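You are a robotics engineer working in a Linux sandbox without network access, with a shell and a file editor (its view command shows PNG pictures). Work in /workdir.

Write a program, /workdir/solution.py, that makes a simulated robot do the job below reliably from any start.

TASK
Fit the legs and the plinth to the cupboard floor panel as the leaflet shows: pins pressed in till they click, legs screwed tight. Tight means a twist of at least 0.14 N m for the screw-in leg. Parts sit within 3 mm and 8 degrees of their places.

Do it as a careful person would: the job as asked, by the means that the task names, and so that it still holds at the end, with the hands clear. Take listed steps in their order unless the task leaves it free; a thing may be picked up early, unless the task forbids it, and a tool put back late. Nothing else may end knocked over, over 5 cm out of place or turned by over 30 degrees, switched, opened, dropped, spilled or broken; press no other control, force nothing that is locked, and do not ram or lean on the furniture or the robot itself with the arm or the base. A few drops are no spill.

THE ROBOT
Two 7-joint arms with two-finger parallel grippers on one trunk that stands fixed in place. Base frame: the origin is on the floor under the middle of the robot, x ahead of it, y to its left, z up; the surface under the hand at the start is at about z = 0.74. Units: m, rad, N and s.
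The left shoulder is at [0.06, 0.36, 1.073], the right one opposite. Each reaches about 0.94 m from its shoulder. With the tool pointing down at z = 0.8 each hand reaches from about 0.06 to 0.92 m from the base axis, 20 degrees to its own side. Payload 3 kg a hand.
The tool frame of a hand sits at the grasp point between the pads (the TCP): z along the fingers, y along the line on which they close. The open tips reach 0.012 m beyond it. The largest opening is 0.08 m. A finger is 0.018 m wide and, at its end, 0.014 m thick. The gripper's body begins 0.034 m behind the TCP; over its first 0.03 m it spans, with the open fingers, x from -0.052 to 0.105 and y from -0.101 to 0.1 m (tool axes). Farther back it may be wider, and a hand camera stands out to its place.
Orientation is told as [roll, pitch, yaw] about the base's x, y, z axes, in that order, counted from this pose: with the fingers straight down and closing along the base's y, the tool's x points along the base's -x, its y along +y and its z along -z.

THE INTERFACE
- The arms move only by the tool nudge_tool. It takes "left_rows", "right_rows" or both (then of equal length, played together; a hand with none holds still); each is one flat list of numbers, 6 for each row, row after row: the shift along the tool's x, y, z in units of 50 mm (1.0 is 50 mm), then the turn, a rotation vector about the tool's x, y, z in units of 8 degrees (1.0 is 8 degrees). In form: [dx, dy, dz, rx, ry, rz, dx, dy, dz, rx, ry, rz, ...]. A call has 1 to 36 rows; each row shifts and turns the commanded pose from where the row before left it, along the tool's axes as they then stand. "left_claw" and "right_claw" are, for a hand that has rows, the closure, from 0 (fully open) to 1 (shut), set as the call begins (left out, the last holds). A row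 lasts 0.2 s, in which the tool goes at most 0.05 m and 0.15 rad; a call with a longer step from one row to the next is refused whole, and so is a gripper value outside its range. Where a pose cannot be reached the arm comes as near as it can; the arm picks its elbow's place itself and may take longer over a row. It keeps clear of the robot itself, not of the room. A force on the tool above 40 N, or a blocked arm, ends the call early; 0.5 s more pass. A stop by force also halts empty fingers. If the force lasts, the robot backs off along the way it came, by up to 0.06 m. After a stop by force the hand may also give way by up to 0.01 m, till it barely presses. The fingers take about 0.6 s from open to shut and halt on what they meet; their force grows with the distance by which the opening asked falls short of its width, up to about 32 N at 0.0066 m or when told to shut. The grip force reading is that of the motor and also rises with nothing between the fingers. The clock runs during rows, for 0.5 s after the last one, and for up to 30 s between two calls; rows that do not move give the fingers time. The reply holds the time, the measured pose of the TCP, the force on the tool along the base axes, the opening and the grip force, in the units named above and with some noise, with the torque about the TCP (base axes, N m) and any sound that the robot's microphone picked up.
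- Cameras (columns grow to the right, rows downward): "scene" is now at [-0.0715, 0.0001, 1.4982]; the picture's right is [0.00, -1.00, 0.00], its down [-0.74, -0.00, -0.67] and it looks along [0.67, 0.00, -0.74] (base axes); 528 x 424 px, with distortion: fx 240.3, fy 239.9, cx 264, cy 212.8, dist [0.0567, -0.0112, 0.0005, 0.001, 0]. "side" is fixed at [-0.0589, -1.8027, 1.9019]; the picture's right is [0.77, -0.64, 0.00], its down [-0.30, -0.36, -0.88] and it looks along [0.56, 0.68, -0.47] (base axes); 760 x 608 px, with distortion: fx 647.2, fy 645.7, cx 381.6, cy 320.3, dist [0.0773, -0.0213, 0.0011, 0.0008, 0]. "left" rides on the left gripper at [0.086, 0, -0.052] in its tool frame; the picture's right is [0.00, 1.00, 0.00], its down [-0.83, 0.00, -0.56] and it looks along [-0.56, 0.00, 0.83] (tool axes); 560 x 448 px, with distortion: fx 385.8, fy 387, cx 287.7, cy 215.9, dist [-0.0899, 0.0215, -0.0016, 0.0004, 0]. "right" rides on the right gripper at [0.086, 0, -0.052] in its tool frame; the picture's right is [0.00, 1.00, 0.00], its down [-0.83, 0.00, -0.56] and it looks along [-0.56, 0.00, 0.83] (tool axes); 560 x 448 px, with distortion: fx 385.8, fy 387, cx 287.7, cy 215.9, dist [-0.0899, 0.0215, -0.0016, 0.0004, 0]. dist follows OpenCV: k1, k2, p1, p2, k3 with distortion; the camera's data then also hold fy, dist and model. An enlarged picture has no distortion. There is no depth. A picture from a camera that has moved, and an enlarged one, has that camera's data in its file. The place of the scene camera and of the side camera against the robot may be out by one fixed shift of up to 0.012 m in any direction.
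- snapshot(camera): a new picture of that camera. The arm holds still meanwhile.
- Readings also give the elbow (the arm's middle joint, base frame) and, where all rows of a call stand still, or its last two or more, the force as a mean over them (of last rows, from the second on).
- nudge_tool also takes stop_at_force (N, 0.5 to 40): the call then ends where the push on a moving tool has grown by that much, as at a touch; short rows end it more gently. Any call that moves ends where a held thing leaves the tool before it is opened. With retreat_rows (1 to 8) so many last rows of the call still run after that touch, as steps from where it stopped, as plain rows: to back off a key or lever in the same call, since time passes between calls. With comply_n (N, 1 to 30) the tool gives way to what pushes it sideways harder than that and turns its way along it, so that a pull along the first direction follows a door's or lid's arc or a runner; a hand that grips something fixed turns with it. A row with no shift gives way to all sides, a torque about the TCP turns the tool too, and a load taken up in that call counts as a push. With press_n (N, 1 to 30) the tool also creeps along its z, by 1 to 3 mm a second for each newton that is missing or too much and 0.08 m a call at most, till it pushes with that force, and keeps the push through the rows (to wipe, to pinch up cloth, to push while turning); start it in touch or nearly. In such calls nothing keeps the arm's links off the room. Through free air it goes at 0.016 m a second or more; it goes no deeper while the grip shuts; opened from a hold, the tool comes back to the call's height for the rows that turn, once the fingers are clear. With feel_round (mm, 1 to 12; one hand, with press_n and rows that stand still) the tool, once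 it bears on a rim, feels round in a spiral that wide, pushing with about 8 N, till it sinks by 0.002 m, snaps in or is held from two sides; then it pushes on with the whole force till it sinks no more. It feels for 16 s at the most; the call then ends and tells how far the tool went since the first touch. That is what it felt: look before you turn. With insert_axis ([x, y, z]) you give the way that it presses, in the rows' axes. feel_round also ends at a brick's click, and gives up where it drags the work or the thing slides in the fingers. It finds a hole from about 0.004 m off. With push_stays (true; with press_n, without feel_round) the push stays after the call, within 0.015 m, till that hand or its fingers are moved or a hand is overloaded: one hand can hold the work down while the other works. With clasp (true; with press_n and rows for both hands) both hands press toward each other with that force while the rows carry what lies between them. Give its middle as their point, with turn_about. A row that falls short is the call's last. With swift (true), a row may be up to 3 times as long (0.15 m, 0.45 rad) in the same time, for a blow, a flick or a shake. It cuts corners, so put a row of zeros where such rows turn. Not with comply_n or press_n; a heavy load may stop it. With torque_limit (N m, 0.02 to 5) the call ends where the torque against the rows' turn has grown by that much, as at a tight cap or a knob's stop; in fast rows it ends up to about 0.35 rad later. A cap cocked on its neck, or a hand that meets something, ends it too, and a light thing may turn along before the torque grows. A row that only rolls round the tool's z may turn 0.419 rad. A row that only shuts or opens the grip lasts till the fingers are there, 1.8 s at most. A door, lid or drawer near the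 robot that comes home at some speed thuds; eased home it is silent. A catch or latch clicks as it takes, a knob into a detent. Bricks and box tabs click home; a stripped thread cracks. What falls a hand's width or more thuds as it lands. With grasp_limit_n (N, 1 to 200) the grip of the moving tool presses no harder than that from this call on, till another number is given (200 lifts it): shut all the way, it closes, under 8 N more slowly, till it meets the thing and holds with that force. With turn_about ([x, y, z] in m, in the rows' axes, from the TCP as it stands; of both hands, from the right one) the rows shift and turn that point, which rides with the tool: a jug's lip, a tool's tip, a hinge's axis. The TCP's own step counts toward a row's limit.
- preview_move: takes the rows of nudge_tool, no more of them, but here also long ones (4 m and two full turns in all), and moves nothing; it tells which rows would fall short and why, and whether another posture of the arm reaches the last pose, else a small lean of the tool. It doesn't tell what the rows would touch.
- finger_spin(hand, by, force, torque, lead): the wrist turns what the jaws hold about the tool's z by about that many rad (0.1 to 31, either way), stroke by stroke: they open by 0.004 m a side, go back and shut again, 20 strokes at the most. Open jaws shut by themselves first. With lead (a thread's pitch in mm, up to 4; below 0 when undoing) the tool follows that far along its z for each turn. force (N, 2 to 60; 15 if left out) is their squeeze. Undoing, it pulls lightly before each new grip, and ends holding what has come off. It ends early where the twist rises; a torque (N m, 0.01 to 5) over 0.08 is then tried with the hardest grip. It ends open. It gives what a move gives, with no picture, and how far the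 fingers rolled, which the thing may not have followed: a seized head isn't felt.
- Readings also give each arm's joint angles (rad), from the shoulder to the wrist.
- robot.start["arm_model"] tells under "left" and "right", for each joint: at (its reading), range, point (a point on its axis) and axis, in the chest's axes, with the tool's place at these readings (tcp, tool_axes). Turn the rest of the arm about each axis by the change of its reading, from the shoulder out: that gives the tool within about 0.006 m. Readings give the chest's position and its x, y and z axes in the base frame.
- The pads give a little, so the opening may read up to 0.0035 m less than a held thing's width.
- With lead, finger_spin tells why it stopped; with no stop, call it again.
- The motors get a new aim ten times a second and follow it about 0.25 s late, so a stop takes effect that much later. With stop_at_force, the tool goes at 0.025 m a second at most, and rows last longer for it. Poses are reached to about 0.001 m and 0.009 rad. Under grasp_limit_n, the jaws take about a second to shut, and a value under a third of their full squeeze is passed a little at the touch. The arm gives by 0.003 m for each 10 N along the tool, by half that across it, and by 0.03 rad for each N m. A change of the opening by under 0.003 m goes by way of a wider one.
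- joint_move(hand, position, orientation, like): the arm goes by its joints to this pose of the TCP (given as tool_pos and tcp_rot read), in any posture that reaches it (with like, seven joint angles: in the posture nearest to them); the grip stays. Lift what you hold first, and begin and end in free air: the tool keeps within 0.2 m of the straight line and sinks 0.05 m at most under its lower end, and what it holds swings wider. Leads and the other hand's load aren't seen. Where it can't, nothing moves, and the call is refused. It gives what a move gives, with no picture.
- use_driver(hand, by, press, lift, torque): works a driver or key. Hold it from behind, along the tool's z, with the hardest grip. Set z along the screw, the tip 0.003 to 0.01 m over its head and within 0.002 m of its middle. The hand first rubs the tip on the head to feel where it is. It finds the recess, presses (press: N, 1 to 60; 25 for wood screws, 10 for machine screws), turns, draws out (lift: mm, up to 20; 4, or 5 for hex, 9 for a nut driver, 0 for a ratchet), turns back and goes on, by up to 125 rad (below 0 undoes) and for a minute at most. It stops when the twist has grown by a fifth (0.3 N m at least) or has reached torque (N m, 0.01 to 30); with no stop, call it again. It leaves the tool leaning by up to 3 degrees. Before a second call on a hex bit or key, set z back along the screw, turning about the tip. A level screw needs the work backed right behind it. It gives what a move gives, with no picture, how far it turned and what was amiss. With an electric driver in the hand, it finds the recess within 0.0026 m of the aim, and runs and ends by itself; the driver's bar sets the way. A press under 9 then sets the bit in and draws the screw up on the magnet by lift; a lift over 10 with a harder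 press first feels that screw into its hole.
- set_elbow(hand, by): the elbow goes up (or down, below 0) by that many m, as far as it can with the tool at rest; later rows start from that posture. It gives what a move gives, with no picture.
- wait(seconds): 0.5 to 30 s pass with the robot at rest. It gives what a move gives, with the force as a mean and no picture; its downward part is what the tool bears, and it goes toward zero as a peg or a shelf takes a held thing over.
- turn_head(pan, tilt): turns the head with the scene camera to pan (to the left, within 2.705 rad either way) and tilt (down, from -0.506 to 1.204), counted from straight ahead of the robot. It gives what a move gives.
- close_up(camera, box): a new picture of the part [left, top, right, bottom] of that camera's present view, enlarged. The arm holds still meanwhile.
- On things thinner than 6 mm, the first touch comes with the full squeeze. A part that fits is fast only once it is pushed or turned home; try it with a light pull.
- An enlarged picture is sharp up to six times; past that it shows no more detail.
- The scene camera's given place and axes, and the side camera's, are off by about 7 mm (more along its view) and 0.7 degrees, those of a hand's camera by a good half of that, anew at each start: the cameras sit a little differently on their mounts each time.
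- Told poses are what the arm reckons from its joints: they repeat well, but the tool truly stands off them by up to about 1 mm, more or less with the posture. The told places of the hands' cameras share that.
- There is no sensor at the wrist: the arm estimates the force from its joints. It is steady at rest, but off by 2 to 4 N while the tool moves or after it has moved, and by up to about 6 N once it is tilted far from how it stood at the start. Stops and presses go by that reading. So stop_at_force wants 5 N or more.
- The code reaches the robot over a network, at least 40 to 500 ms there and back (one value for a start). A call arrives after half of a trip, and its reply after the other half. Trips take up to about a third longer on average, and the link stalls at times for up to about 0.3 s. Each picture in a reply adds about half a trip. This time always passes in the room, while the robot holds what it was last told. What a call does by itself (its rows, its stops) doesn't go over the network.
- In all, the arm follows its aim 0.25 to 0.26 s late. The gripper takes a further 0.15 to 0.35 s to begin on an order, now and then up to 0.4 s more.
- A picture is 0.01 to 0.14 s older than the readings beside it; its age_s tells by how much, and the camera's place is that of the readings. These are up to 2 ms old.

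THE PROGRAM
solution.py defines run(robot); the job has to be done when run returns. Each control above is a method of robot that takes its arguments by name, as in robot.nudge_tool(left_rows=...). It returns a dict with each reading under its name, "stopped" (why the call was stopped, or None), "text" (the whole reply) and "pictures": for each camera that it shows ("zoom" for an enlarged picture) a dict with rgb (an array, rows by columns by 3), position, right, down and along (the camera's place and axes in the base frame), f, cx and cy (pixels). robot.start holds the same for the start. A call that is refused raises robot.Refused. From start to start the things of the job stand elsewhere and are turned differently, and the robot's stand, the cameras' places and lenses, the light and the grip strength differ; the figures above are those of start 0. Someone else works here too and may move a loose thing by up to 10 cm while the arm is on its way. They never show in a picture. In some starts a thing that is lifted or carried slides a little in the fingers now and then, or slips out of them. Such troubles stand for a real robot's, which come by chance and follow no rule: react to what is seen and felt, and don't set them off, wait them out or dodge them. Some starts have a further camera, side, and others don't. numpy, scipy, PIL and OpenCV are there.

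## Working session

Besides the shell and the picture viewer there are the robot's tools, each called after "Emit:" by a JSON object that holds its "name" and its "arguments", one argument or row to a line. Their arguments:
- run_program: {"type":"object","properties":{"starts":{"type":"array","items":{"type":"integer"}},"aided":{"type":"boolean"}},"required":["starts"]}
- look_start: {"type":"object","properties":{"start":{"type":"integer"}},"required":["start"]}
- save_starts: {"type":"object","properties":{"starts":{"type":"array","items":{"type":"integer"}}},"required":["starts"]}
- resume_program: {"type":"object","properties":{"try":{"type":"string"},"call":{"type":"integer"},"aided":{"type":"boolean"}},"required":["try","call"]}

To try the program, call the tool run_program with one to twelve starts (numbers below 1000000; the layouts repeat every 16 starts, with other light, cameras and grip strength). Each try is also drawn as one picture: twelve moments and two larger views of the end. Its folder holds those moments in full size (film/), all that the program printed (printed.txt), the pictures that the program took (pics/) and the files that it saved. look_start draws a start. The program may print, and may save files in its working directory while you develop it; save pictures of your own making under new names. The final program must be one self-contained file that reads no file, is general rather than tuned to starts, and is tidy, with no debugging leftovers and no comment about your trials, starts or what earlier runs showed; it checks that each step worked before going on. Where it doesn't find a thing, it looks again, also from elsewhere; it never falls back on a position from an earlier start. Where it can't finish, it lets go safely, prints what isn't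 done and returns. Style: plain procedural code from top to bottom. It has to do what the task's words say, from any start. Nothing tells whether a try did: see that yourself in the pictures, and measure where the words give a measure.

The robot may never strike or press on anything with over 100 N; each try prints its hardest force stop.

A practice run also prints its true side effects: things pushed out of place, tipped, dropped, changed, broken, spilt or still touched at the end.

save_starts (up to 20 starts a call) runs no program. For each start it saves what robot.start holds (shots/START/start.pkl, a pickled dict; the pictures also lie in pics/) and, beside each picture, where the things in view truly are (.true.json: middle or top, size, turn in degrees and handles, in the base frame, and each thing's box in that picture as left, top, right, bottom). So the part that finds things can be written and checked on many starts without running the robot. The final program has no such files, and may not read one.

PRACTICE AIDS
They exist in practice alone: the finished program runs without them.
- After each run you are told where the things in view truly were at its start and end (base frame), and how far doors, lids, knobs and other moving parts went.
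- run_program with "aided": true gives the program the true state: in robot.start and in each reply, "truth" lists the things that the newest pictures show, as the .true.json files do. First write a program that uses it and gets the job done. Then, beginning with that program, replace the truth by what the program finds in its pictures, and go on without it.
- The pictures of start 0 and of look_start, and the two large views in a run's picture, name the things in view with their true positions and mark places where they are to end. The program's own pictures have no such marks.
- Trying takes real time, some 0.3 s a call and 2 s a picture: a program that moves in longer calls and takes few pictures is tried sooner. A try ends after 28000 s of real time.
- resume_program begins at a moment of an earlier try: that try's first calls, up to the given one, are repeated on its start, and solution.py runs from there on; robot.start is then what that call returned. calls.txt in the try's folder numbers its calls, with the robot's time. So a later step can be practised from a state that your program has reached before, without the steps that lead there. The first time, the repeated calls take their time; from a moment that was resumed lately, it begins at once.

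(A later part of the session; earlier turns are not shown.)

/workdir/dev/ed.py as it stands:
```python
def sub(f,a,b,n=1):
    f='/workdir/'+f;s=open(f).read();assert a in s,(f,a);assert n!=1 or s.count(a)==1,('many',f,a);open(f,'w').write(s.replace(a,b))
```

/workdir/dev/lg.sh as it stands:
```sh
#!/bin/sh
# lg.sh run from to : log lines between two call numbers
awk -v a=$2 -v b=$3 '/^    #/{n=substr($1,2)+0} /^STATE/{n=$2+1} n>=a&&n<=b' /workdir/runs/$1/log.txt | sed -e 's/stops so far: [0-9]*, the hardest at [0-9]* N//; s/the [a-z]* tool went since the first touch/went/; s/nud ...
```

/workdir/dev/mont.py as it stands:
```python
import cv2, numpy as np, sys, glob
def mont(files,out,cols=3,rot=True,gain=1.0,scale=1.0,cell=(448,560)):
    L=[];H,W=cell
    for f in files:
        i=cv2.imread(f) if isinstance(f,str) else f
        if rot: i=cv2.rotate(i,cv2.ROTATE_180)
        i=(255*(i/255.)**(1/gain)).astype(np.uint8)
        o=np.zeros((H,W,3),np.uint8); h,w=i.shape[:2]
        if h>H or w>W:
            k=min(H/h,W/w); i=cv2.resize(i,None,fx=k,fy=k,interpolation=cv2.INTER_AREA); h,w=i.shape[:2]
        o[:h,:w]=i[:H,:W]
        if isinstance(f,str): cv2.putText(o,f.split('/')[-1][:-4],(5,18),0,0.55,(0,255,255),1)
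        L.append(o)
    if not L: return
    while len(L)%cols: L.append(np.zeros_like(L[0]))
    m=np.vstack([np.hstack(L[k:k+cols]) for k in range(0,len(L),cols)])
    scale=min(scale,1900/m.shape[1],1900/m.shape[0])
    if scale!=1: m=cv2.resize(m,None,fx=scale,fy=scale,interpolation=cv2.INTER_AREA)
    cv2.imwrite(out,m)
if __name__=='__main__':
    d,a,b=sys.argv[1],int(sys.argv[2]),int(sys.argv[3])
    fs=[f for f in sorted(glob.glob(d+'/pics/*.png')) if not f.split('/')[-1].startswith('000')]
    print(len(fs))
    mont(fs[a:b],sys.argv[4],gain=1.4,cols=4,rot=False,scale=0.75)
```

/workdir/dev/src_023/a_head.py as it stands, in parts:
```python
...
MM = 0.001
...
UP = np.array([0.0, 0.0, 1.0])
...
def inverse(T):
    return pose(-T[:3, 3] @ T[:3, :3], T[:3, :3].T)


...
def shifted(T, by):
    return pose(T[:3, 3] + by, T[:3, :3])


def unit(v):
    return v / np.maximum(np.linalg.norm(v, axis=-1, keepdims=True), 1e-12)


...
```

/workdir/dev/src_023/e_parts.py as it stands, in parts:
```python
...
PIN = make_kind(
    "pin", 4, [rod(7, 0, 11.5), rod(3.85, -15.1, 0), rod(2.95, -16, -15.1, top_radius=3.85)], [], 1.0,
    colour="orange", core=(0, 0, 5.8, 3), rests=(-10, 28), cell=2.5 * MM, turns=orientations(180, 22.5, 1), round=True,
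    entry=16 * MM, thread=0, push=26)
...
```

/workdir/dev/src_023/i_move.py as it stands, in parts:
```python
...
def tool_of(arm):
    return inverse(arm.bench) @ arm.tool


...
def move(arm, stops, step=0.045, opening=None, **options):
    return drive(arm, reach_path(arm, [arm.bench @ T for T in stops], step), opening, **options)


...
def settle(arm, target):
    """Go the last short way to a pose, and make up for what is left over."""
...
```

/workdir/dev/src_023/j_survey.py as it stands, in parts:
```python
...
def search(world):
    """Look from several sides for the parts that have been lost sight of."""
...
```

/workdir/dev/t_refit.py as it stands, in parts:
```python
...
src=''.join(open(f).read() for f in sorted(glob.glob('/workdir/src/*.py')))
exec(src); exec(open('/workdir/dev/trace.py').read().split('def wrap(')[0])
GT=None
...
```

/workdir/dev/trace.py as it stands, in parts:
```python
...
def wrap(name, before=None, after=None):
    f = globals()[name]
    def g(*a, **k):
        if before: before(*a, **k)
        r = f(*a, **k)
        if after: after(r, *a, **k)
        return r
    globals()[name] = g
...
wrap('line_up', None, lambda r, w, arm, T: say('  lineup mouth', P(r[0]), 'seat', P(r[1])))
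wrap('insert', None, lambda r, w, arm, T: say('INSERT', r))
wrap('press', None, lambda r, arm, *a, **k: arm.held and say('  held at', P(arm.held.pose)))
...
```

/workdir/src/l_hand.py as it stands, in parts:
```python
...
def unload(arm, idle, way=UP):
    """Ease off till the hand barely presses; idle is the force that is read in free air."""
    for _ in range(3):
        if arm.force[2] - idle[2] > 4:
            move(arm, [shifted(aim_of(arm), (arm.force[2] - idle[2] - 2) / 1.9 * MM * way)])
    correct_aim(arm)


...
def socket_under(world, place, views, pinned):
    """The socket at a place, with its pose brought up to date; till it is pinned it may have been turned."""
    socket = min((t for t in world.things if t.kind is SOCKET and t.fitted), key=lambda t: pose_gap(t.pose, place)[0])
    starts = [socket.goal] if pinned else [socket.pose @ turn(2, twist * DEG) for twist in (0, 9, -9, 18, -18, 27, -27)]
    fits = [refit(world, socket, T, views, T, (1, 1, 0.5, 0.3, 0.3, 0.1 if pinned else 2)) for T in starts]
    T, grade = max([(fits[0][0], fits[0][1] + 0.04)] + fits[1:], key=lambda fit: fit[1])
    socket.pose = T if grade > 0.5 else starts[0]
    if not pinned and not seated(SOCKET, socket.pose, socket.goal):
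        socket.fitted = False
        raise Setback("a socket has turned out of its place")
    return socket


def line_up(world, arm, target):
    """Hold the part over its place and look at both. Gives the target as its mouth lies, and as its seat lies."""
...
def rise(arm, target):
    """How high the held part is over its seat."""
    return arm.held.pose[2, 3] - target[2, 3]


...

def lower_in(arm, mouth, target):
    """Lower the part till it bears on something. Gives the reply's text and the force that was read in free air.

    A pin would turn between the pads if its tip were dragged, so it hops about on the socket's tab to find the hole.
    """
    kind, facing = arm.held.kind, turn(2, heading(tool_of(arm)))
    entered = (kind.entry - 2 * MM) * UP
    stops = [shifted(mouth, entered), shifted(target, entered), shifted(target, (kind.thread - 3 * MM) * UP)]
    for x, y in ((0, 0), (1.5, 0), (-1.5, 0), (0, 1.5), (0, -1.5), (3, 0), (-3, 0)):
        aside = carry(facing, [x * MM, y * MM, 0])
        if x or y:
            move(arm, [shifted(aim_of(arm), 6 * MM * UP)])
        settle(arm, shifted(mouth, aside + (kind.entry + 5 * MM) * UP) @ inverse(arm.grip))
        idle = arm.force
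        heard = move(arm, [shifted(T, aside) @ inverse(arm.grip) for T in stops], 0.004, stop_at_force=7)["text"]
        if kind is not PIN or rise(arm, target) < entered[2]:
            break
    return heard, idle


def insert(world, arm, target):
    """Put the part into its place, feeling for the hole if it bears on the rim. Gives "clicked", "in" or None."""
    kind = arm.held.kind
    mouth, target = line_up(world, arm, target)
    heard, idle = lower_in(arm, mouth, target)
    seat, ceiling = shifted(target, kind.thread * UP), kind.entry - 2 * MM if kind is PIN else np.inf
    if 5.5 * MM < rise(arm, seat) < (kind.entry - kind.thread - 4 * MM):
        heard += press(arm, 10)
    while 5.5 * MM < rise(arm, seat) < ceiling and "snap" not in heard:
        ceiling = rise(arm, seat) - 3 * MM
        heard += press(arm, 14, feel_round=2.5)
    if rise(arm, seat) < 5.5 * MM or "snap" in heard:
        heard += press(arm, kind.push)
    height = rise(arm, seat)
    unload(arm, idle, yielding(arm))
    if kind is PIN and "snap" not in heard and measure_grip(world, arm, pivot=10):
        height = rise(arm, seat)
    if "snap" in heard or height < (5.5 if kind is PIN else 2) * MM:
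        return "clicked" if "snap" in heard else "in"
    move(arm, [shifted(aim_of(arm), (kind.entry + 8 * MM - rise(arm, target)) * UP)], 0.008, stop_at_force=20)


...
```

```bash
cd /workdir; ls runs/024_start18/dbg/*plinth* | tail -8; ls runs/024_start18/pics | tail -12; cat dev/sh.py; f=$(ls shots/*/pics/*left.true.json | head -1); head -c 700 $f
```

```text
runs/024_start18/dbg/464_plinth1.jpg
runs/024_start18/dbg/471_plinth0.jpg
runs/024_start18/dbg/476_plinth0.jpg
runs/024_start18/dbg/476_plinth1.jpg
runs/024_start18/dbg/484_plinth0.jpg
runs/024_start18/dbg/484_plinth1.jpg
runs/024_start18/dbg/490_plinth1.jpg
runs/024_start18/dbg/490_plinth2.jpg
526_zoom.json
526_zoom.png
533_zoom.json
533_zoom.png
534_zoom.json
534_zoom.png
537_zoom.json
537_zoom.png
538_zoom.json
538_zoom.png
540_zoom.json
540_zoom.png
import sys,glob,os
from mont import mont
def PICS(run):
    calls=[int(l.split()[0]) for l in open(f'/workdir/runs/{run}/calls.txt') if 'close_up' in l]
    files=sorted(glob.glob(f'/workdir/runs/{run}/pics/*_zoom.png'),key=lambda f:int(os.path.basename(f).split('_')[0]))
    assert len(calls)==len(files),(len(calls),len(files))
    return {c:f[:-4] for c,f in zip(calls,files)}
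if __name__=='__main__':
  fs=[]
  for a in sys.argv[1:]:
    if 'start' in a: run=a;continue
    raw=a[0]=='p';a=a.lstrip('p');lo,hi=map(int,(a+'-'+a).split('-')[:2])
    if raw: fs+=[f+'.png' for c,f in PICS(run).items() if lo<=c<=hi]
    else: fs+=[f for f in sorted(glob.glob(f'/workdir/runs/{run}/dbg/*.jpg')) if lo<=int(f.split('/')[-1].split('_')[0])<=hi]
  mont(fs,'/workdir/v/o.png',cols=min(4,len(fs)),rot=False,scale=0.6 if len(fs)>3 else 0.8)
{"time_s": 0.0, "things": [{"name": "leg socket", "centre": [0.475, 0.336, 0.767], "size": [0.056, 0.075, 0.045], "yaw": -86.0, "tilt": 0, "foot_top_z": [0.745, 0.79], "box": [435, 14, 509, 106]}, {"name": "leg socket", "centre": [0.448, 0.205, 0.768], "size": [0.056, 0.075, 0.045], "yaw": -38.0, "tilt": 2, "foot_top_z": [0.744, 0.793], "box": [274, -21, 360, 66]}, {"name": "leg socket", "centre": [0.583, 0.334, 0.767], "size": [0.056, 0.075, 0.045], "yaw": -93.0, "tilt": 0, "foot_top_z": [0.745, 0.79], "box": [414, 136, 474, 205]}, {"name": "leg socket", "centre": [0.657, 0.234, 0.764], "size": [0.056, 0.075, 0.045], "yaw": 33.0, "tilt": 6, "foot_top_z": [0.736, 0.791], "box": [305, 209, 37
```

```bash
cd /workdir/dev; python - <<'E'
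from mont import mont
d='/workdir/runs/024_start18/dbg/'
mont([d+n+'.jpg' for n in ('471_plinth0','476_plinth0','476_plinth1','484_plinth0','484_plinth1','490_plinth2')],'/workdir/v/o.png',cols=3,rot=False,scale=1.0)
E
grep -o '"name": "short oak plinth"[^}]*' $(ls /workdir/shots/*/pics/*left.true.json | head -3)
```

```text
/workdir/shots/0/pics/000_left.true.json:"name": "short oak plinth", "centre": [0.747, 0.03, 0.789], "size": [0.296, 0.034, 0.098], "yaw": -90.0, "tilt": 0, "foot_top_z": [0.74, 0.838], "box": [17, 268, 287, 342]
/workdir/shots/1/pics/000_left.true.json:"name": "short oak plinth", "centre": [0.797, -0.02, 0.789], "size": [0.296, 0.034, 0.098], "yaw": -90.0, "tilt": 0, "foot_top_z": [0.74, 0.838], "box": [-14, 277, 230, 352]
/workdir/shots/10/pics/000_left.true.json:"name": "short oak plinth", "centre": [0.797, -0.02, 0.789], "size": [0.296, 0.034, 0.098], "yaw": -90.0, "tilt": 0, "foot_top_z": [0.74, 0.838], "box": [-14, 249, 169, 339]
```

View /workdir/v/o.png

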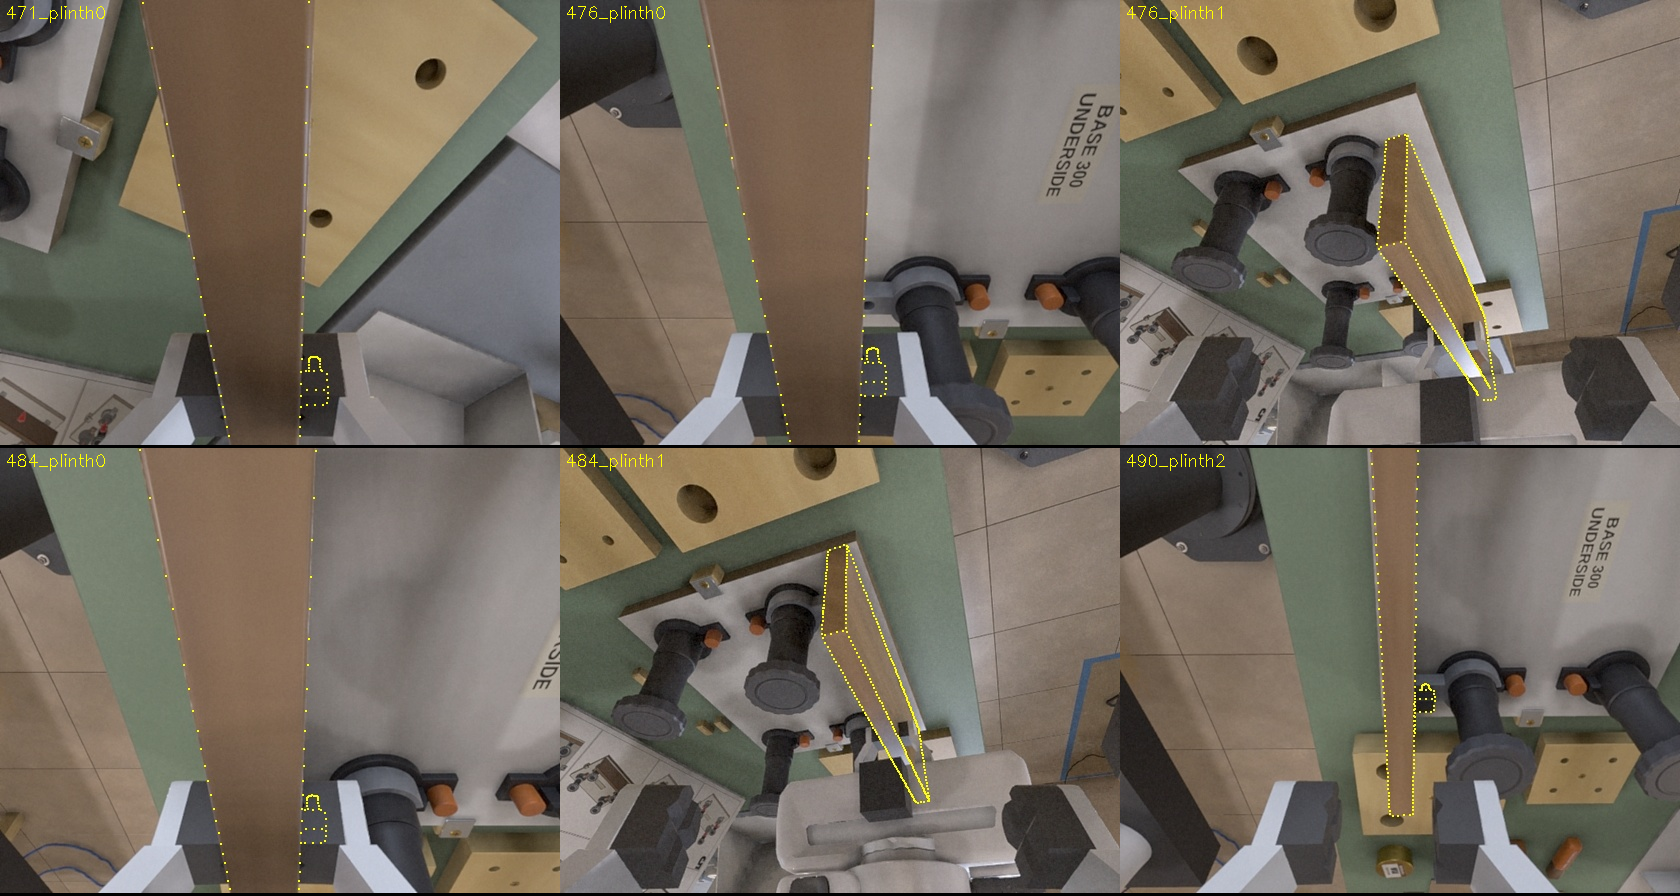

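```bash
cd /workdir; dev/lg.sh 024_start16 251 333 150 | grep -v "rows=2 (" | grep -v "rows=1 (" | head -60
```

```text
#251 601s l rows=6 (-55.1,253.1,134.9 t1.0 y-150.3) F [0.7 0.6 0.3] o23.9 
 refit plinth grade 0.87 (-60.3,259.5,-1.1 t0.1 y119.7) moved [-0.6 0.1 0.1 0. 0. -0.3]
STATE 252
ROUTE pin (181.9,-179.4,-2.0 t1.2 y8.9) right c1.6 tool (181.9,-179.4,14.0 t0.0 y-160.0) mis0 w13 -> (-24.5,-105.0,4.7 t0.0 y150.0) real 695 cpu 99
#253 606s l rows=11 (-240.6,389.9,291.7 t0.3 y179.9) F [0.5 1.2 0.8] o23.9 
#254 610s r rows=16 claw=0.74 (181.0,-179.2,128.2 t0.2 y-160.0) F [0.2 0. 0.7] o20.5 
 refit pin grade 0.97 (181.6,-179.2,-2.1 t0.1 y-0.0) moved [-0.3 0.2 -0.2 0. -0.1 -0. ]
#256 615s r rows=6 saf=12 (180.9,-178.8,58.0 t0.1 y-160.0) F [ 0.3 -0.8 2.3] o20.5 
 refit pin grade 0.96 (181.7,-179.1,-2.2 t0.4 y0.1) moved [ 0.1 0.2 -0. 0.2 -0.2 0.1]
#262 622s r rows=4 saf=9 (181.5,-178.7,21.8 t0.5 y-159.6) F [ 0.4 -0.7 2.4] o20.5 
#263 624s r rows=2 saf=9 (181.8,-178.9,14.4 t0.5 y-159.6) F [ 0.2 -0.7 2.6] o20.5 
#264 626s r rows=1 claw=1.0 (181.8,-178.9,14.1 t0.5 y-159.6) F [ 0.3 -0.9 2.2] o12.5 
#265 628s r rows=4 saf=16 (181.8,-178.6,46.7 t0.5 y-159.6) F [ 0.4 -1.2 -0.4] o12.5 
#266 629s r rows=4 (181.7,-178.5,76.1 t0.5 y-159.6) F [-1. -0.6 0.6] o12.5 
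 refit pin grade 0.94 (181.8,-177.6,59.7 t0.8 y0.1) moved [ 0. 0.9 0.1 -0.3 -0.2 0. ]
 refit pin grade 0.93 (181.9,-177.6,59.6 t0.9 y-0.1) moved [-0.1 0.8 0.2 -0.5 -0.1 0.2]
 grip [ 0.3 0.9 16.4] axis [ 0.3 -0.5 -100. ]
#268 636s r rows=27 (-24.5,-104.1,48.6 t0.6 y-9.6) F [ 0.6 -0.5 1.6] o12.5 
 refit pin grade 0.87 (-23.5,-103.6,32.0 t1.0 y150.0) moved [ 0.1 0. -0.2 -0. 0.7 -0. ]
 refit pin grade 0.90 (-24.5,-103.3,31.4 t3.4 y150.1) moved [-1.8 -0.2 0.4 -0.3 3.2 -0.1]
 grip [ 0.4 0.9 16.2] axis [ -0.9 -0.5 -100. ]
 refit socket grade 0.75 (-61.6,-104.9,1.1 t0.2 y-0.1) moved [ 0.1 0.3 0.5 0. 0. -0.1]
SEATED True socket [-0.1 0.1 0.4 -0.1 -0.2 -0.1]
 lineup mouth (-24.6,-105.0,4.7 t0.0 y149.9) seat (-24.6,-104.9,4.7 t0.0 y149.9)
#272 640s r rows=9 saf=7 (-23.8,-103.5,37.4 t0.6 y-9.7) F [-1.7 -1.5 7.5] o12.5 STOP row 4
#278 647s r rows=9 saf=7 (-22.8,-104.3,37.4 t0.6 y-9.7) F [-0.1 -0.2 2.7] o12.5 STOP row 3
#283 654s r rows=9 saf=7 (-25.5,-103.7,36.1 t0.7 y-9.7) F [-1.3 -0.8 0.5] o12.5 STOP row 6
#288 660s r rows=9 saf=7 (-24.6,-102.8,37.1 t0.7 y-9.7) F [-0.3 -0.5 2.5] o12.5 STOP row 3
#291 664s r rows=9 saf=7 (-24.5,-105.4,36.4 t0.6 y-9.7) F [-2.1 -1. 3.9] o12.5 STOP row 4
#295 669s r rows=9 saf=7 (-21.2,-104.8,37.4 t0.7 y-9.7) F [-0.3 -0.5 4.9] o12.5 STOP row 4
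#299 674s r rows=9 saf=7 (-27.4,-103.9,37.2 t0.6 y-10.1) F [-0.4 0.5 2.2] o12.5 STOP row 3
 refit pin grade 0.89 (-26.9,-103.3,20.9 t1.1 y149.5) moved [-0.5 0.1 -0. -0.2 0.8 0. ]
 refit pin grade 0.89 (-27.6,-103.1,20.4 t1.9 y149.1) moved [-1.6 -0.1 0.5 -0.5 1.7 0.4]
 grip [ 0. 1. 16.2] axis [ -2.4 -0.9 -100. ]
#301 675s r rows=1 saf=20 (-27.2,-103.8,45.3 t0.6 y-10.1) F [-0.6 0.2 0.1] o12.5 
INSERT None
#302 678s r rows=8 (-24.2,-104.8,48.8 t1.5 y-9.6) F [-0.2 -1.6 0.9] o12.5 
 refit pin grade 0.90 (-23.9,-103.9,32.4 t0.4 y150.0) moved [-0.2 -0. 0.1 -0.1 0.3 0. ]
 refit pin grade 0.90 (-24.4,-103.8,32.0 t1.1 y149.4) moved [-0.9 -0.2 0.5 -0.3 0.9 0.7]
 grip [-0.2 1. 16.2] axis [ -2.9 -1. -100. ]
 refit socket grade 0.78 (-60.7,-104.8,1.0 t0.1 y-0.2) moved [ 0.9 0.1 -0. 0. 0.1 -0.2]
SEATED True socket [ 0.8 0.2 0.3 -0.1 -0.1 -0.2]
 lineup mouth (-23.7,-104.9,4.7 t0.0 y149.8) seat (-23.7,-104.8,4.7 t0.0 y149.8)
#306 682s r rows=9 saf=7 (-23.2,-104.7,37.0 t2.0 y-10.0) F [-0.6 -0.7 2.4] o12.5 STOP row 3
#309 685s r rows=9 saf=7 (-21.8,-104.3,37.5 t2.0 y-10.0) F [-0.7 -0.5 2.6] o12.5 STOP row 3
#313 690s r rows=9 saf=7 (-24.4,-103.7,36.9 t2.0 y-10.0) F [-0.5 -0.9 1.5] o12.5 STOP row 3
#316 694s r rows=9 saf=7 (-22.5,-102.3,37.3 t1.9 y-10.0) F [-0.2 -0.7 3.9] o12.5 STOP row 4
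#320 699s r rows=9 saf=7 (-23.4,-105.2,37.1 t1.6 y-9.6) F [-0.4 -0.4 1.2] o12.5 STOP row 3
#325 705s r rows=9 saf=7 (-19.9,-105.1,37.3 t1.9 y-10.0) F [ 0.8 -1.1 3.1] o12.5 STOP row 3
#328 709s r rows=9 saf=7 (-25.9,-105.1,29.9 t1.8 y-10.0) F [ 0.1 -1.4 -1.6] o12.5 STOP row 7
#329 711s r rows=3 press_n=10 (-26.1,-104.9,27.2 t1.5 y-10.0) F [ 1.8 -0.8 7.5] o12.5 
 held at (-26.8,-105.6,11.0 t0.2 y149.7)
#330 724s r rows=3 press_n=14 feel_round=2.5 (-26.1,-106.6,24.2 t2.2 y-9.8) F [-1. 0.1 3.1] o12.5 went: [0.0003, -0.0014, -0.0032] | stopped in row 3 
 held at (-26.8,-107.0,8.0 t0.9 y149.8)
#331 725s r rows=3 press_n=26 (-26.3,-106.3,20.3 t2.2 y-9.8) F [ 1.7 1.9 19.8] o12.5 heard: snap 
 held at (-26.8,-106.7,4.1 t1.4 y149.8)
INSERT clicked
#333 728s r rows=2 claw=0.74 (-26.2,-106.3,20.4 t2.2 y-9.7) F [-0.7 -0.6 3.1] o20.5 
```

```bash
cd /workdir; dev/lg.sh 024_start17 231 306 150 | grep -v "rows=2 (" | grep -v "rows=1 (" | head -60
```

```text
#231 495s r rows=6 (21.2,-107.1,62.1 t0.7 y180.0) F [ 0.1 0.1 -0.4] o20.8 
STATE 231
ROUTE pin (-19.1,-38.7,16.4 t0.1 y-57.9) right c1.6 tool (-19.1,-38.7,32.4 t0.0 y140.0) mis0 w13 -> (-24.5,-105.0,4.7 t0.0 y-150.0) real 640 cpu 88
#232 502s r rows=12 claw=0.74 (-18.7,-38.1,147.6 t0.2 y139.9) F [ 1.1 -0.1 -0.5] o20.8 
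 refit pin grade 0.94 (-19.3,-38.6,16.2 t0.1 y0.0) moved [-0.3 0.2 -0.2 -0.1 -0.1 0. ]
#234 506s r rows=6 saf=12 (-18.7,-38.3,77.1 t0.2 y139.9) F [ 0.1 0.7 -0.3] o20.8 
 refit pin grade 0.93 (-19.0,-38.5,16.2 t0.4 y-2.6) moved [ 0.4 0. 0. -0.1 -0.3 -2.6]
#238 511s r rows=4 saf=9 (-19.7,-38.4,40.1 t0.6 y137.7) F [-0.5 1.1 0.2] o20.8 
#239 512s r rows=2 saf=9 (-19.1,-38.9,31.8 t0.5 y137.7) F [-0.4 1.7 -0.4] o20.8 
#240 513s r rows=1 claw=1.0 (-19.3,-38.9,31.7 t0.5 y137.7) F [-0.2 1.7 -0.5] o12.8 
#241 515s r rows=5 saf=16 (-19.7,-38.9,64.1 t0.5 y137.7) F [ 0.5 1.7 -1.6] o12.8 
#242 516s r rows=4 (-19.6,-39.1,93.9 t0.5 y137.7) F [ 0.1 0.5 -0.8] o12.8 
 refit pin grade 0.89 (-19.3,-38.2,78.4 t1.1 y-2.6) moved [-0.1 0.4 -0. 0.1 -0.6 -0. ]
 refit pin grade 0.82 (-22.1,-35.8,81.7 t2.9 y-2.6) moved [ 4.2 0.4 -3.4 0.3 -2.4 -0. ]
 grip [-0. 0.4 15.5] axis [ 1. 0.2 -100. ]
#244 524s r rows=33 (-25.3,-104.0,48.4 t0.5 y-10.0) F [ 0.3 -0.6 0. ] o12.8 
 refit pin grade 0.85 (-24.9,-103.9,32.9 t0.8 y-150.4) moved [-0.4 0.3 0.1 0.6 0.8 0.1]
 refit pin grade 0.89 (-26.2,-103.7,32.2 t3.8 y-152.0) moved [-2.6 0.6 0.9 1.1 3.9 1.7]
 grip [-0.3 0.6 15.6] axis [ -0.4 1.3 -100. ]
 refit socket grade 0.82 (-60.0,-104.8,1.3 t0.3 y0.1) moved [ 0.4 0. 0.2 -0. 0. -0.5]
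SEATED True socket [ 1.5 0.2 0.6 0.1 -0.3 0.1]
 lineup mouth (-23.0,-104.7,4.7 t0.0 y-149.9) seat (-23.0,-104.8,4.7 t0.0 y-149.9)
#249 528s r rows=9 saf=7 (-22.4,-104.2,36.6 t0.8 y-9.5) F [-0.3 0.2 -0.1] o12.8 STOP row 3
#255 534s r rows=9 saf=7 (-20.1,-104.3,36.7 t0.8 y-9.5) F [-0.3 1. 0. ] o12.8 STOP row 3
#261 540s r rows=9 saf=7 (-24.4,-103.4,35.4 t0.8 y-9.5) F [-0.6 0.4 0. ] o12.8 STOP row 6
#267 547s r rows=9 saf=7 (-21.7,-102.6,36.7 t0.8 y-9.5) F [0.9 0.7 0.1] o12.8 STOP row 3
#272 552s r rows=9 saf=7 (-23.3,-104.9,35.8 t0.8 y-9.5) F [-1.1 1. 0.4] o12.8 STOP row 6
#275 555s r rows=9 saf=7 (-19.3,-104.5,36.6 t0.8 y-9.5) F [ 0.1 0.5 -0.3] o12.8 STOP row 3
#281 562s r rows=9 saf=7 (-25.7,-103.0,35.5 t0.8 y-9.5) F [ 0.4 -1.4 2.5] o12.8 STOP row 4
 refit pin grade 0.92 (-25.7,-103.1,20.3 t1.7 y-149.8) moved [-0.7 0.4 -0.1 -0.1 1.8 0. ]
 refit pin grade 0.91 (-26.3,-103.0,19.9 t2.2 y-149.7) moved [-1.7 0.3 0.3 -0.4 2.3 -0.1]
 grip [-0.7 1.1 15.5] axis [ -3.6 1.1 -99.9]
#283 563s r rows=2 saf=20 (-25.8,-102.6,42.7 t0.8 y-9.5) F [-0.6 -0.1 -0.5] o12.8 
INSERT None
#284 565s r rows=8 (-23.4,-103.9,47.4 t2.1 y-9.9) F [-0.6 0.8 -0.3] o12.8 
 refit pin grade 0.90 (-24.0,-104.1,32.0 t0.3 y-150.3) moved [-0.2 -0. 0.1 -0.1 -0.1 0. ]
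 refit pin grade 0.90 (-24.3,-104.0,31.8 t0.3 y-150.9) moved [-0.6 -0. 0.3 -0.1 0.3 0.6]
 grip [-0.9 1.1 15.6] axis [ -3.5 1. -99.9]
 refit socket grade 0.82 (-60.0,-104.8,1.6 t0.3 y0.6) moved [-0.1 -0.1 0.2 -0.1 0. 0.5]
SEATED True socket [ 1.5 0.2 0.9 0.1 -0.3 0.6]
 lineup mouth (-23.0,-104.4,4.7 t0.0 y-149.4) seat (-23.0,-104.8,4.7 t0.0 y-149.4)
#291 571s r rows=9 saf=7 (-20.8,-103.2,36.7 t2.1 y-9.0) F [-0.6 0.6 2.1] o12.8 STOP row 4
#297 578s r rows=9 saf=7 (-19.7,-104.2,36.4 t2.1 y-9.0) F [ 0.3 -0.5 0.2] o12.8 STOP row 6
#301 583s r rows=9 saf=7 (-22.8,-104.4,33.0 t2.1 y-9.0) F [-0.2 -1.1 -0.4] o12.8 STOP row 6
#302 586s r rows=3 press_n=14 feel_round=2.5 (-23.2,-104.8,24.6 t1.9 y-8.9) F [-0.8 0.6 -0.7] o12.8 went: [-0.0004, -0.0005, -0.0061] | stopped in row
 held at (-24.8,-105.8,9.0 t0.1 y-149.3)
#303 587s r rows=3 press_n=26 (-24.3,-105.1,20.0 t1.5 y-9.0) F [ 0.2 0.6 17. ] o12.8 heard: snap 
 held at (-25.8,-106.1,4.4 t0.6 y-149.4)
INSERT clicked
#305 589s r rows=2 claw=0.74 (-24.3,-105.2,20.0 t1.9 y-9.0) F [-0.1 1. 0. ] o20.8 
#306 591s r rows=6 (-22.8,-105.1,64.9 t1.9 y-9.0) F [ 0.2 0.5 -0.4] o20.8 
```

```bash
cd /workdir; cat > dev/st_pin.py <<'E'
import sys,re,glob,numpy as np
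R=[]
num=lambda s:[float(x) for x in re.findall(r'-?\d+\.?\d*',s)]
for f in sorted(sum([glob.glob('/workdir/runs/%s*/log.txt'%r) for r in sys.argv[1:]],[])):
    kind=None
    for l in open(f):
        if l.startswith('ROUTE') and 'none' not in l: kind=l.split()[1]; goal=num(l.split('->')[1])[:2]; hand=re.search('left|right',l).group(0); hand=hand if 'HAND' not in l else 'H'; n=0
        if kind!='pin': continue
        if 'lineup' in l: mouth=num(l.split('mouth')[1])[:3]; held=[]; first=None; n+=1
        if 'stop_at_force=7' in l and first is None: first=num(re.search(r'\([^)]*\)',l).group(0))
        if l.startswith('  grip'): grip=num(l)
        if 'held at' in l: held.append(num(l))
        if l.startswith('INSERT clicked') and n==1:
            h=held[-2] if len(held)>1 else held[-1]
            a=np.radians(first[4]); rot=np.array([[np.cos(a),np.sin(a)],[-np.sin(a),np.cos(a)]])
            e=rot@(np.array(h[:2])-goal); m=rot@(np.array(mouth[:2])-goal)
            R.append((goal[0],goal[1],first[3],first[4],first[2]-grip[2],*e,*m,grip[3]))
R=np.array(R);np.set_printoptions(precision=1,suppress=True,linewidth=200)
for gx in (-24.5,24.5):
  for gy in (-105,105):
    for tilt in (0,1):
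      S=R[(R[:,0]==gx)&(R[:,1]==gy)&((R[:,2]>8)==tilt)]
      if len(S): print(gx,gy,'tilt' if tilt else 'flat',len(S),'ontab %d'%(S[:,4]>18).sum(),'pin err',S[:,5:7].mean(0),S[:,5:7].std(0),'mouth',S[:,7:9].mean(0),S[:,7:9].std(0),'diff',(S[:,5:7]-S[:,7:9]).mean(0),(S[:,5:7]-S[:,7:9]).std(0), 'axis %.1f'%S[:,9].mean())
E
python dev/st_pin.py 020 021 023 024
```

```text
-24.5 -105 flat 13 ontab 9 pin err [-0.2 -0.7] [1.2 0.5] mouth [ 0.5 -0. ] [0.5 0.6] diff [-0.7 -0.7] [1.1 0.7] axis -0.6
-24.5 -105 tilt 12 ontab 0 pin err [-0.7 -0. ] [0.6 0.5] mouth [ 0.2 -0.6] [0.4 1.2] diff [-0.8  0.6] [0.7 1.1] axis 31.8
-24.5 105 flat 18 ontab 8 pin err [ 0.6 -0.1] [1.2 0.5] mouth [ 0.6 -0.4] [0.5 0.9] diff [-0.   0.3] [1.  1.1] axis 0.3
-24.5 105 tilt 10 ontab 2 pin err [0.1 0.1] [0.7 1.1] mouth [0.4 0.2] [0.3 1. ] diff [-0.3 -0.1] [0.8 1.2] axis 22.5
24.5 -105 flat 27 ontab 1 pin err [-0.4  0. ] [1.  0.5] mouth [ 0.3 -0. ] [0.5 0.6] diff [-0.7  0. ] [1.1 0.7] axis 0.6
24.5 -105 tilt 1 ontab 0 pin err [-0.5  0.6] [0. 0.] mouth [-0.2  1.3] [0. 0.] diff [-0.3 -0.7] [0. 0.] axis 26.0
24.5 105 flat 22 ontab 1 pin err [ 0.1 -0.1] [1.  0.6] mouth [0.6 0.1] [0.5 0.4] diff [-0.5 -0.2] [1.1 0.8] axis 0.4
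24.5 105 tilt 7 ontab 0 pin err [-0.9 -0.1] [0.7 0.8] mouth [-0.1  0. ] [0.3 0.4] diff [-0.8 -0.1] [0.8 0.8] axis 30.5
```

```bash
cd /workdir; for a in "30 266 304" "18 168 206" "17 351 387"; do set -- $a; echo "== $a"; dev/lg.sh 024_start$1 $2 $3 130 | grep -E "saf=7|lineup|grip|held at|refit socket"; done
```

```text
== 30 266 304
 grip [-3.1 -0.3 17.2] axis [ 27.4 0.4 -96.2]
 grip [-3. -0.2 17.3] axis [ 27.6 0.6 -96.1]
 refit socket grade 0.74 (-61.1,104.5,0.8 t0.5 y-1.4) moved [-0.3 0.4 -0.1 -0.1 -0.1 0.6]
 lineup mouth (-24.2,103.6,4.7 t0.0 y-11.4) seat (-24.1,104.5,4.7 t0.0 y-11.4)
#285 625s r rows=9 saf=7 (-25.8,104.0,38.3 t16.3 y9.2) F [-0.7 -0.3 1.1] o12.2 STOP row 6
#291 632s r rows=9 saf=7 (-23.9,105.1,38.5 t16.1 y9.5) F [-2.5 -0.8 0.5] o12.2 STOP row 6
#297 639s r rows=9 saf=7 (-28.3,104.5,32.4 t16.1 y9.5) F [-0.2 -1.1 -1. ] o12.2 STOP row 7
 held at (-26.2,105.0,11.3 t0.7 y-11.1)
 held at (-26.2,105.2,8.7 t2.1 y-12.0)
 held at (-26.4,105.1,4.8 t1.2 y-11.1)
== 18 168 206
 grip [-0.6 0.8 16. ] axis [ 0.2 0.4 -100. ]
 grip [-0.6 0.8 16. ] axis [ -0.7 0.7 -100. ]
 refit socket grade 0.84 (-60.4,-105.7,1.3 t0.3 y0.1) moved [ 0.1 -0.2 0.2 0. 0. -0.2]
 lineup mouth (-23.4,-105.7,4.7 t0.0 y160.1) seat (-23.4,-105.7,4.7 t0.0 y160.1)
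#185 397s r rows=9 saf=7 (-22.4,-104.1,36.8 t0.7 y-9.6) F [-0.1 -1.4 0.2] o12.9 STOP row 3
#190 402s r rows=9 saf=7 (-20.8,-104.7,36.7 t0.6 y-9.6) F [ 0.5 -1.4 -0.6] o12.9 STOP row 3
#193 406s r rows=9 saf=7 (-23.2,-104.0,36.6 t0.7 y-9.6) F [ 1.3 -0.2 -0.1] o12.9 STOP row 3
#199 412s r rows=9 saf=7 (-22.2,-102.5,37.1 t0.5 y-9.7) F [ 0. -0.1 0.1] o12.9 STOP row 3
#202 416s r rows=9 saf=7 (-22.2,-105.7,25.8 t0.5 y-9.7) F [ 2. 1.4 -4.8] o12.9 STOP row 9
 held at (-24.2,-106.5,4.9 t0.6 y160.2)
== 17 351 387
 grip [ 0.2 0.8 15.5] axis [ -0.8 0.9 -100. ]
 grip [ 0.3 0.8 15.5] axis [ -1.5 1.5 -100. ]
 refit socket grade 0.66 (-60.0,104.3,0.9 t0.4 y2.0) moved [ 0.3 -0.5 -0.1 0. -0. -0. ]
 lineup mouth (-23.1,105.6,4.7 t0.0 y152.0) seat (-23.0,104.3,4.7 t0.0 y152.0)
#373 743s r rows=9 saf=7 (-22.6,106.3,36.3 t1.2 y-7.8) F [0.2 1.6 0. ] o12.6 STOP row 6
#376 747s r rows=9 saf=7 (-20.9,105.3,36.5 t1.2 y-7.8) F [ 0.3 1.2 -0.2] o12.6 STOP row 6
#382 754s r rows=9 saf=7 (-24.2,105.3,25.6 t1.4 y-8.2) F [ 1. 2. -1.4] o12.5 STOP row 9
 held at (-25.2,103.9,5.0 t0.5 y151.8)
```

```bash
cd /workdir; cat > /tmp/e3.py <<'E'
import sys,re; sys.path.insert(0,'/workdir/dev')
from ed import sub
f='src/l_hand.py'
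s=open('/workdir/'+f).read()
a=s.index('def lower_in'); b=s.index('    if 5.5 * MM < rise(arm, seat) < (kind.entry')
s=s[:a]+'''def insert(world, arm, target, aside):
    """Lower the part into its place, feeling for the hole if it bears on the rim. Gives "clicked", "in" or None.

    aside: how far to aim off along the camera's line of sight, in which the pictures are the least sure.
    """
    kind = arm.held.kind
    mouth, target = (shifted(T, aside * unit(tool_of(arm)[:3, 0] * [1, 1, 0])) for T in line_up(world, arm, target))
    settle(arm, shifted(mouth, (kind.entry + 5 * MM) * UP) @ inverse(arm.grip))
    idle, seat, entered = arm.force, shifted(target, kind.thread * UP), (kind.entry - 2 * MM) * UP
    stops = [shifted(mouth, entered), shifted(target, entered), shifted(seat, -3 * MM * UP)]
    heard = move(arm, [T @ inverse(arm.grip) for T in stops], 0.004, stop_at_force=7)["text"]
    ceiling = np.inf
'''+s[b:]
open('/workdir/'+f,'w').write(s)
sub(f,'''    for _ in range(3):
        outcome = outcome or insert(world, arm, target)''','''    for aside in (-0.4 * MM * (thing.kind is PIN), -1.5 * MM, 1.5 * MM):
        outcome = outcome or insert(world, arm, target, aside)''')
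sub(f,'(1, 1, 0.5, 0.3, 0.3, 0.1 if pinned else 2)','(1, 1, 0.2, 0.3, 0.3, 0.1 if pinned else 2)')
sub('dev/trace.py',"wrap('insert', None, lambda r, w, arm, T:","wrap('insert', None, lambda r, w, arm, T, a:")
E
python /tmp/e3.py; dev/lg.sh 024_start17 306 330 170 | grep -v "rows=2 (" | grep -v "rows=1 (" | head -50;  dev/lg.sh 024_start17 426 446 170 | grep -E "STOCK|FORGET|ROUTE|SETB"; dev/lg.sh 024_start17 586 672 250 | grep -E "STOCK|FORGET|ROUTE|SETB"
```

```text
#306 591s r rows=6 (-22.8,-105.1,64.9 t1.9 y-9.0) F [ 0.2 0.5 -0.4] o20.8 
STATE 306
ROUTE leg (170.3,-321.1,3.5 t0.4 y71.3) right c3.4 tool (170.3,-321.1,65.5 t0.0 y180.0) mis0 w54 PARK -> (100.0,-340.0,4.3 t0.0 y90.0) real 755 cpu 93
UNWIND right [-0.5 0.9 0.9 1.9 -0.9 0.9 -2.1]
#307 596s r rows=9 (-22.8,-104.6,340.0 t1.9 y-9.0) F [-0.1 -0.2 -0.6] o20.8 
#308 600s r joint_ position=[0.58, -0.25, 1.12] orientation=[0, 0, 0] like=[0.09028625955777136, -0.08211533287743454, 0.11511266269617483, 2.0370162865387584, 0.01017182
#309 603s r rows=11 claw=0.23 (169.9,-320.9,180.8 t0.1 y179.9) F [-0.1 -0.2 -0.2] o61.9 
 refit leg grade 0.58 (170.7,-321.0,4.1 t0.2 y-1.3) moved [ 0.3 0. 0.7 0.2 -0.1 -1.3]
#311 607s r rows=6 saf=12 (170.9,-321.0,111.3 t0.1 y179.1) F [-0.1 0.3 -0.1] o61.9 
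 refit leg grade 0.52 (170.2,-320.9,4.5 t0.3 y-2.8) moved [-0.4 0. 0.4 0.1 0.2 -1.5]
FORGET leg (170.7,-321.0,4.1 t0.2 y-1.3)
SETBACK a leg isn't where it was
#313 608s r wait seconds=0.5 (170.9,-321.0,111.4 t0.1 y179.1) F [0.1 0.4 0. ] o61.9 
#314 610s r wait seconds=0.5 (170.9,-321.0,111.4 t0.1 y179.1) F [0.1 0.2 0. ] o61.9 
#315 611s r rows=5 (170.5,-321.1,156.2 t0.2 y178.6) F [ 0.2 1. -1.6] o61.9 
#316 620s r rows=36 claw=0.0 (216.5,-308.6,228.8 t11.9 y15.2) F [ 1.9 -0.2 -0.1] o79.9 
#317 620s r rows=1 claw=0.0 (216.5,-308.6,228.9 t12.0 y15.1) F [ 1.7 -0.6 0. ] o79.9 
#319 628s r rows=35 claw=0.0 (128.7,-297.7,227.6 t11.9 y150.1) F [0. 1.2 0. ] o79.9 
#321 634s r rows=22 claw=0.0 (171.3,-369.4,228.8 t12.0 y-90.0) F [ 0.9 1.2 -0.3] o79.9 
STOCK False 
#323 638s r rows=13 claw=0.0 (88.6,-368.2,213.2 t0.1 y-150.0) F [-0.2 0.4 -0.3] o79.9 
#325 644s r rows=25 claw=0.0 (164.1,-341.9,233.0 t29.1 y74.7) F [0.5 0.9 0.2] o79.9 J[-0.07 0.67 -0.05 1.36 0.61 1.11 1.46] low 360/358
#327 652s r rows=36 claw=0.0 (222.4,-336.2,226.2 t8.6 y-36.6) F [-0.6 0.1 0.2] o79.9 
#328 654s r rows=6 claw=0.0 (228.1,-336.3,225.5 t9.1 y-15.0) F [-0.5 0.2 1.2] o79.9 
STOCK False 
STATE 329
ROUTE plinth (154.7,0.1,-18.0 t0.2 y0.1) left c5.7 tool (146.7,0.1,71.0 t20.0 y-89.9) mis19 w16 PARK -> (-59.6,259.4,-1.2 t0.0 y120.0) real 797 cpu 100
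#330 664s r rows=26 (-292.5,-400.2,290.3 t0.3 y-179.9) F [0.8 1. 0.9] o79.9 
UNWIND left [ 0.2 -0.9 -0.4 2.8 -0.4 1.2 0.1]
SETBACK a clip has slipped out of the left hand
FORGET clip (-39.9,118.1,94.2 t0.8 y-6.9)
STOCK False cl(21.1,208.5,-1.4 t0.4 y83.2)0.90
STOCK False 
ROUTE clip (225.4,317.9,-17.2 t0.2 y-3.4) left c2.5 tool (189.4,320.0,-0.6 t0.0 y-3.4) mis0 w17 -> (-61.5,-105.0,5.5 t0.0 y0.0) real 944 cpu 117
ROUTE leg (-159.0,0.9,5.3 t0.2 y-90.0) left c0.4 tool (-159.0,0.9,67.3 t0.0 y140.0) mis0 w54 -> (61.5,105.0,34.2 t0.0 y40.0) real 1249 cpu 131
ROUTE none []
STOCK True pl(159.2,219.0,-18.1 t0.1 y30.0)0.89 le(170.3,-321.1,3.8 t0.3 y-68.0)0.60
```

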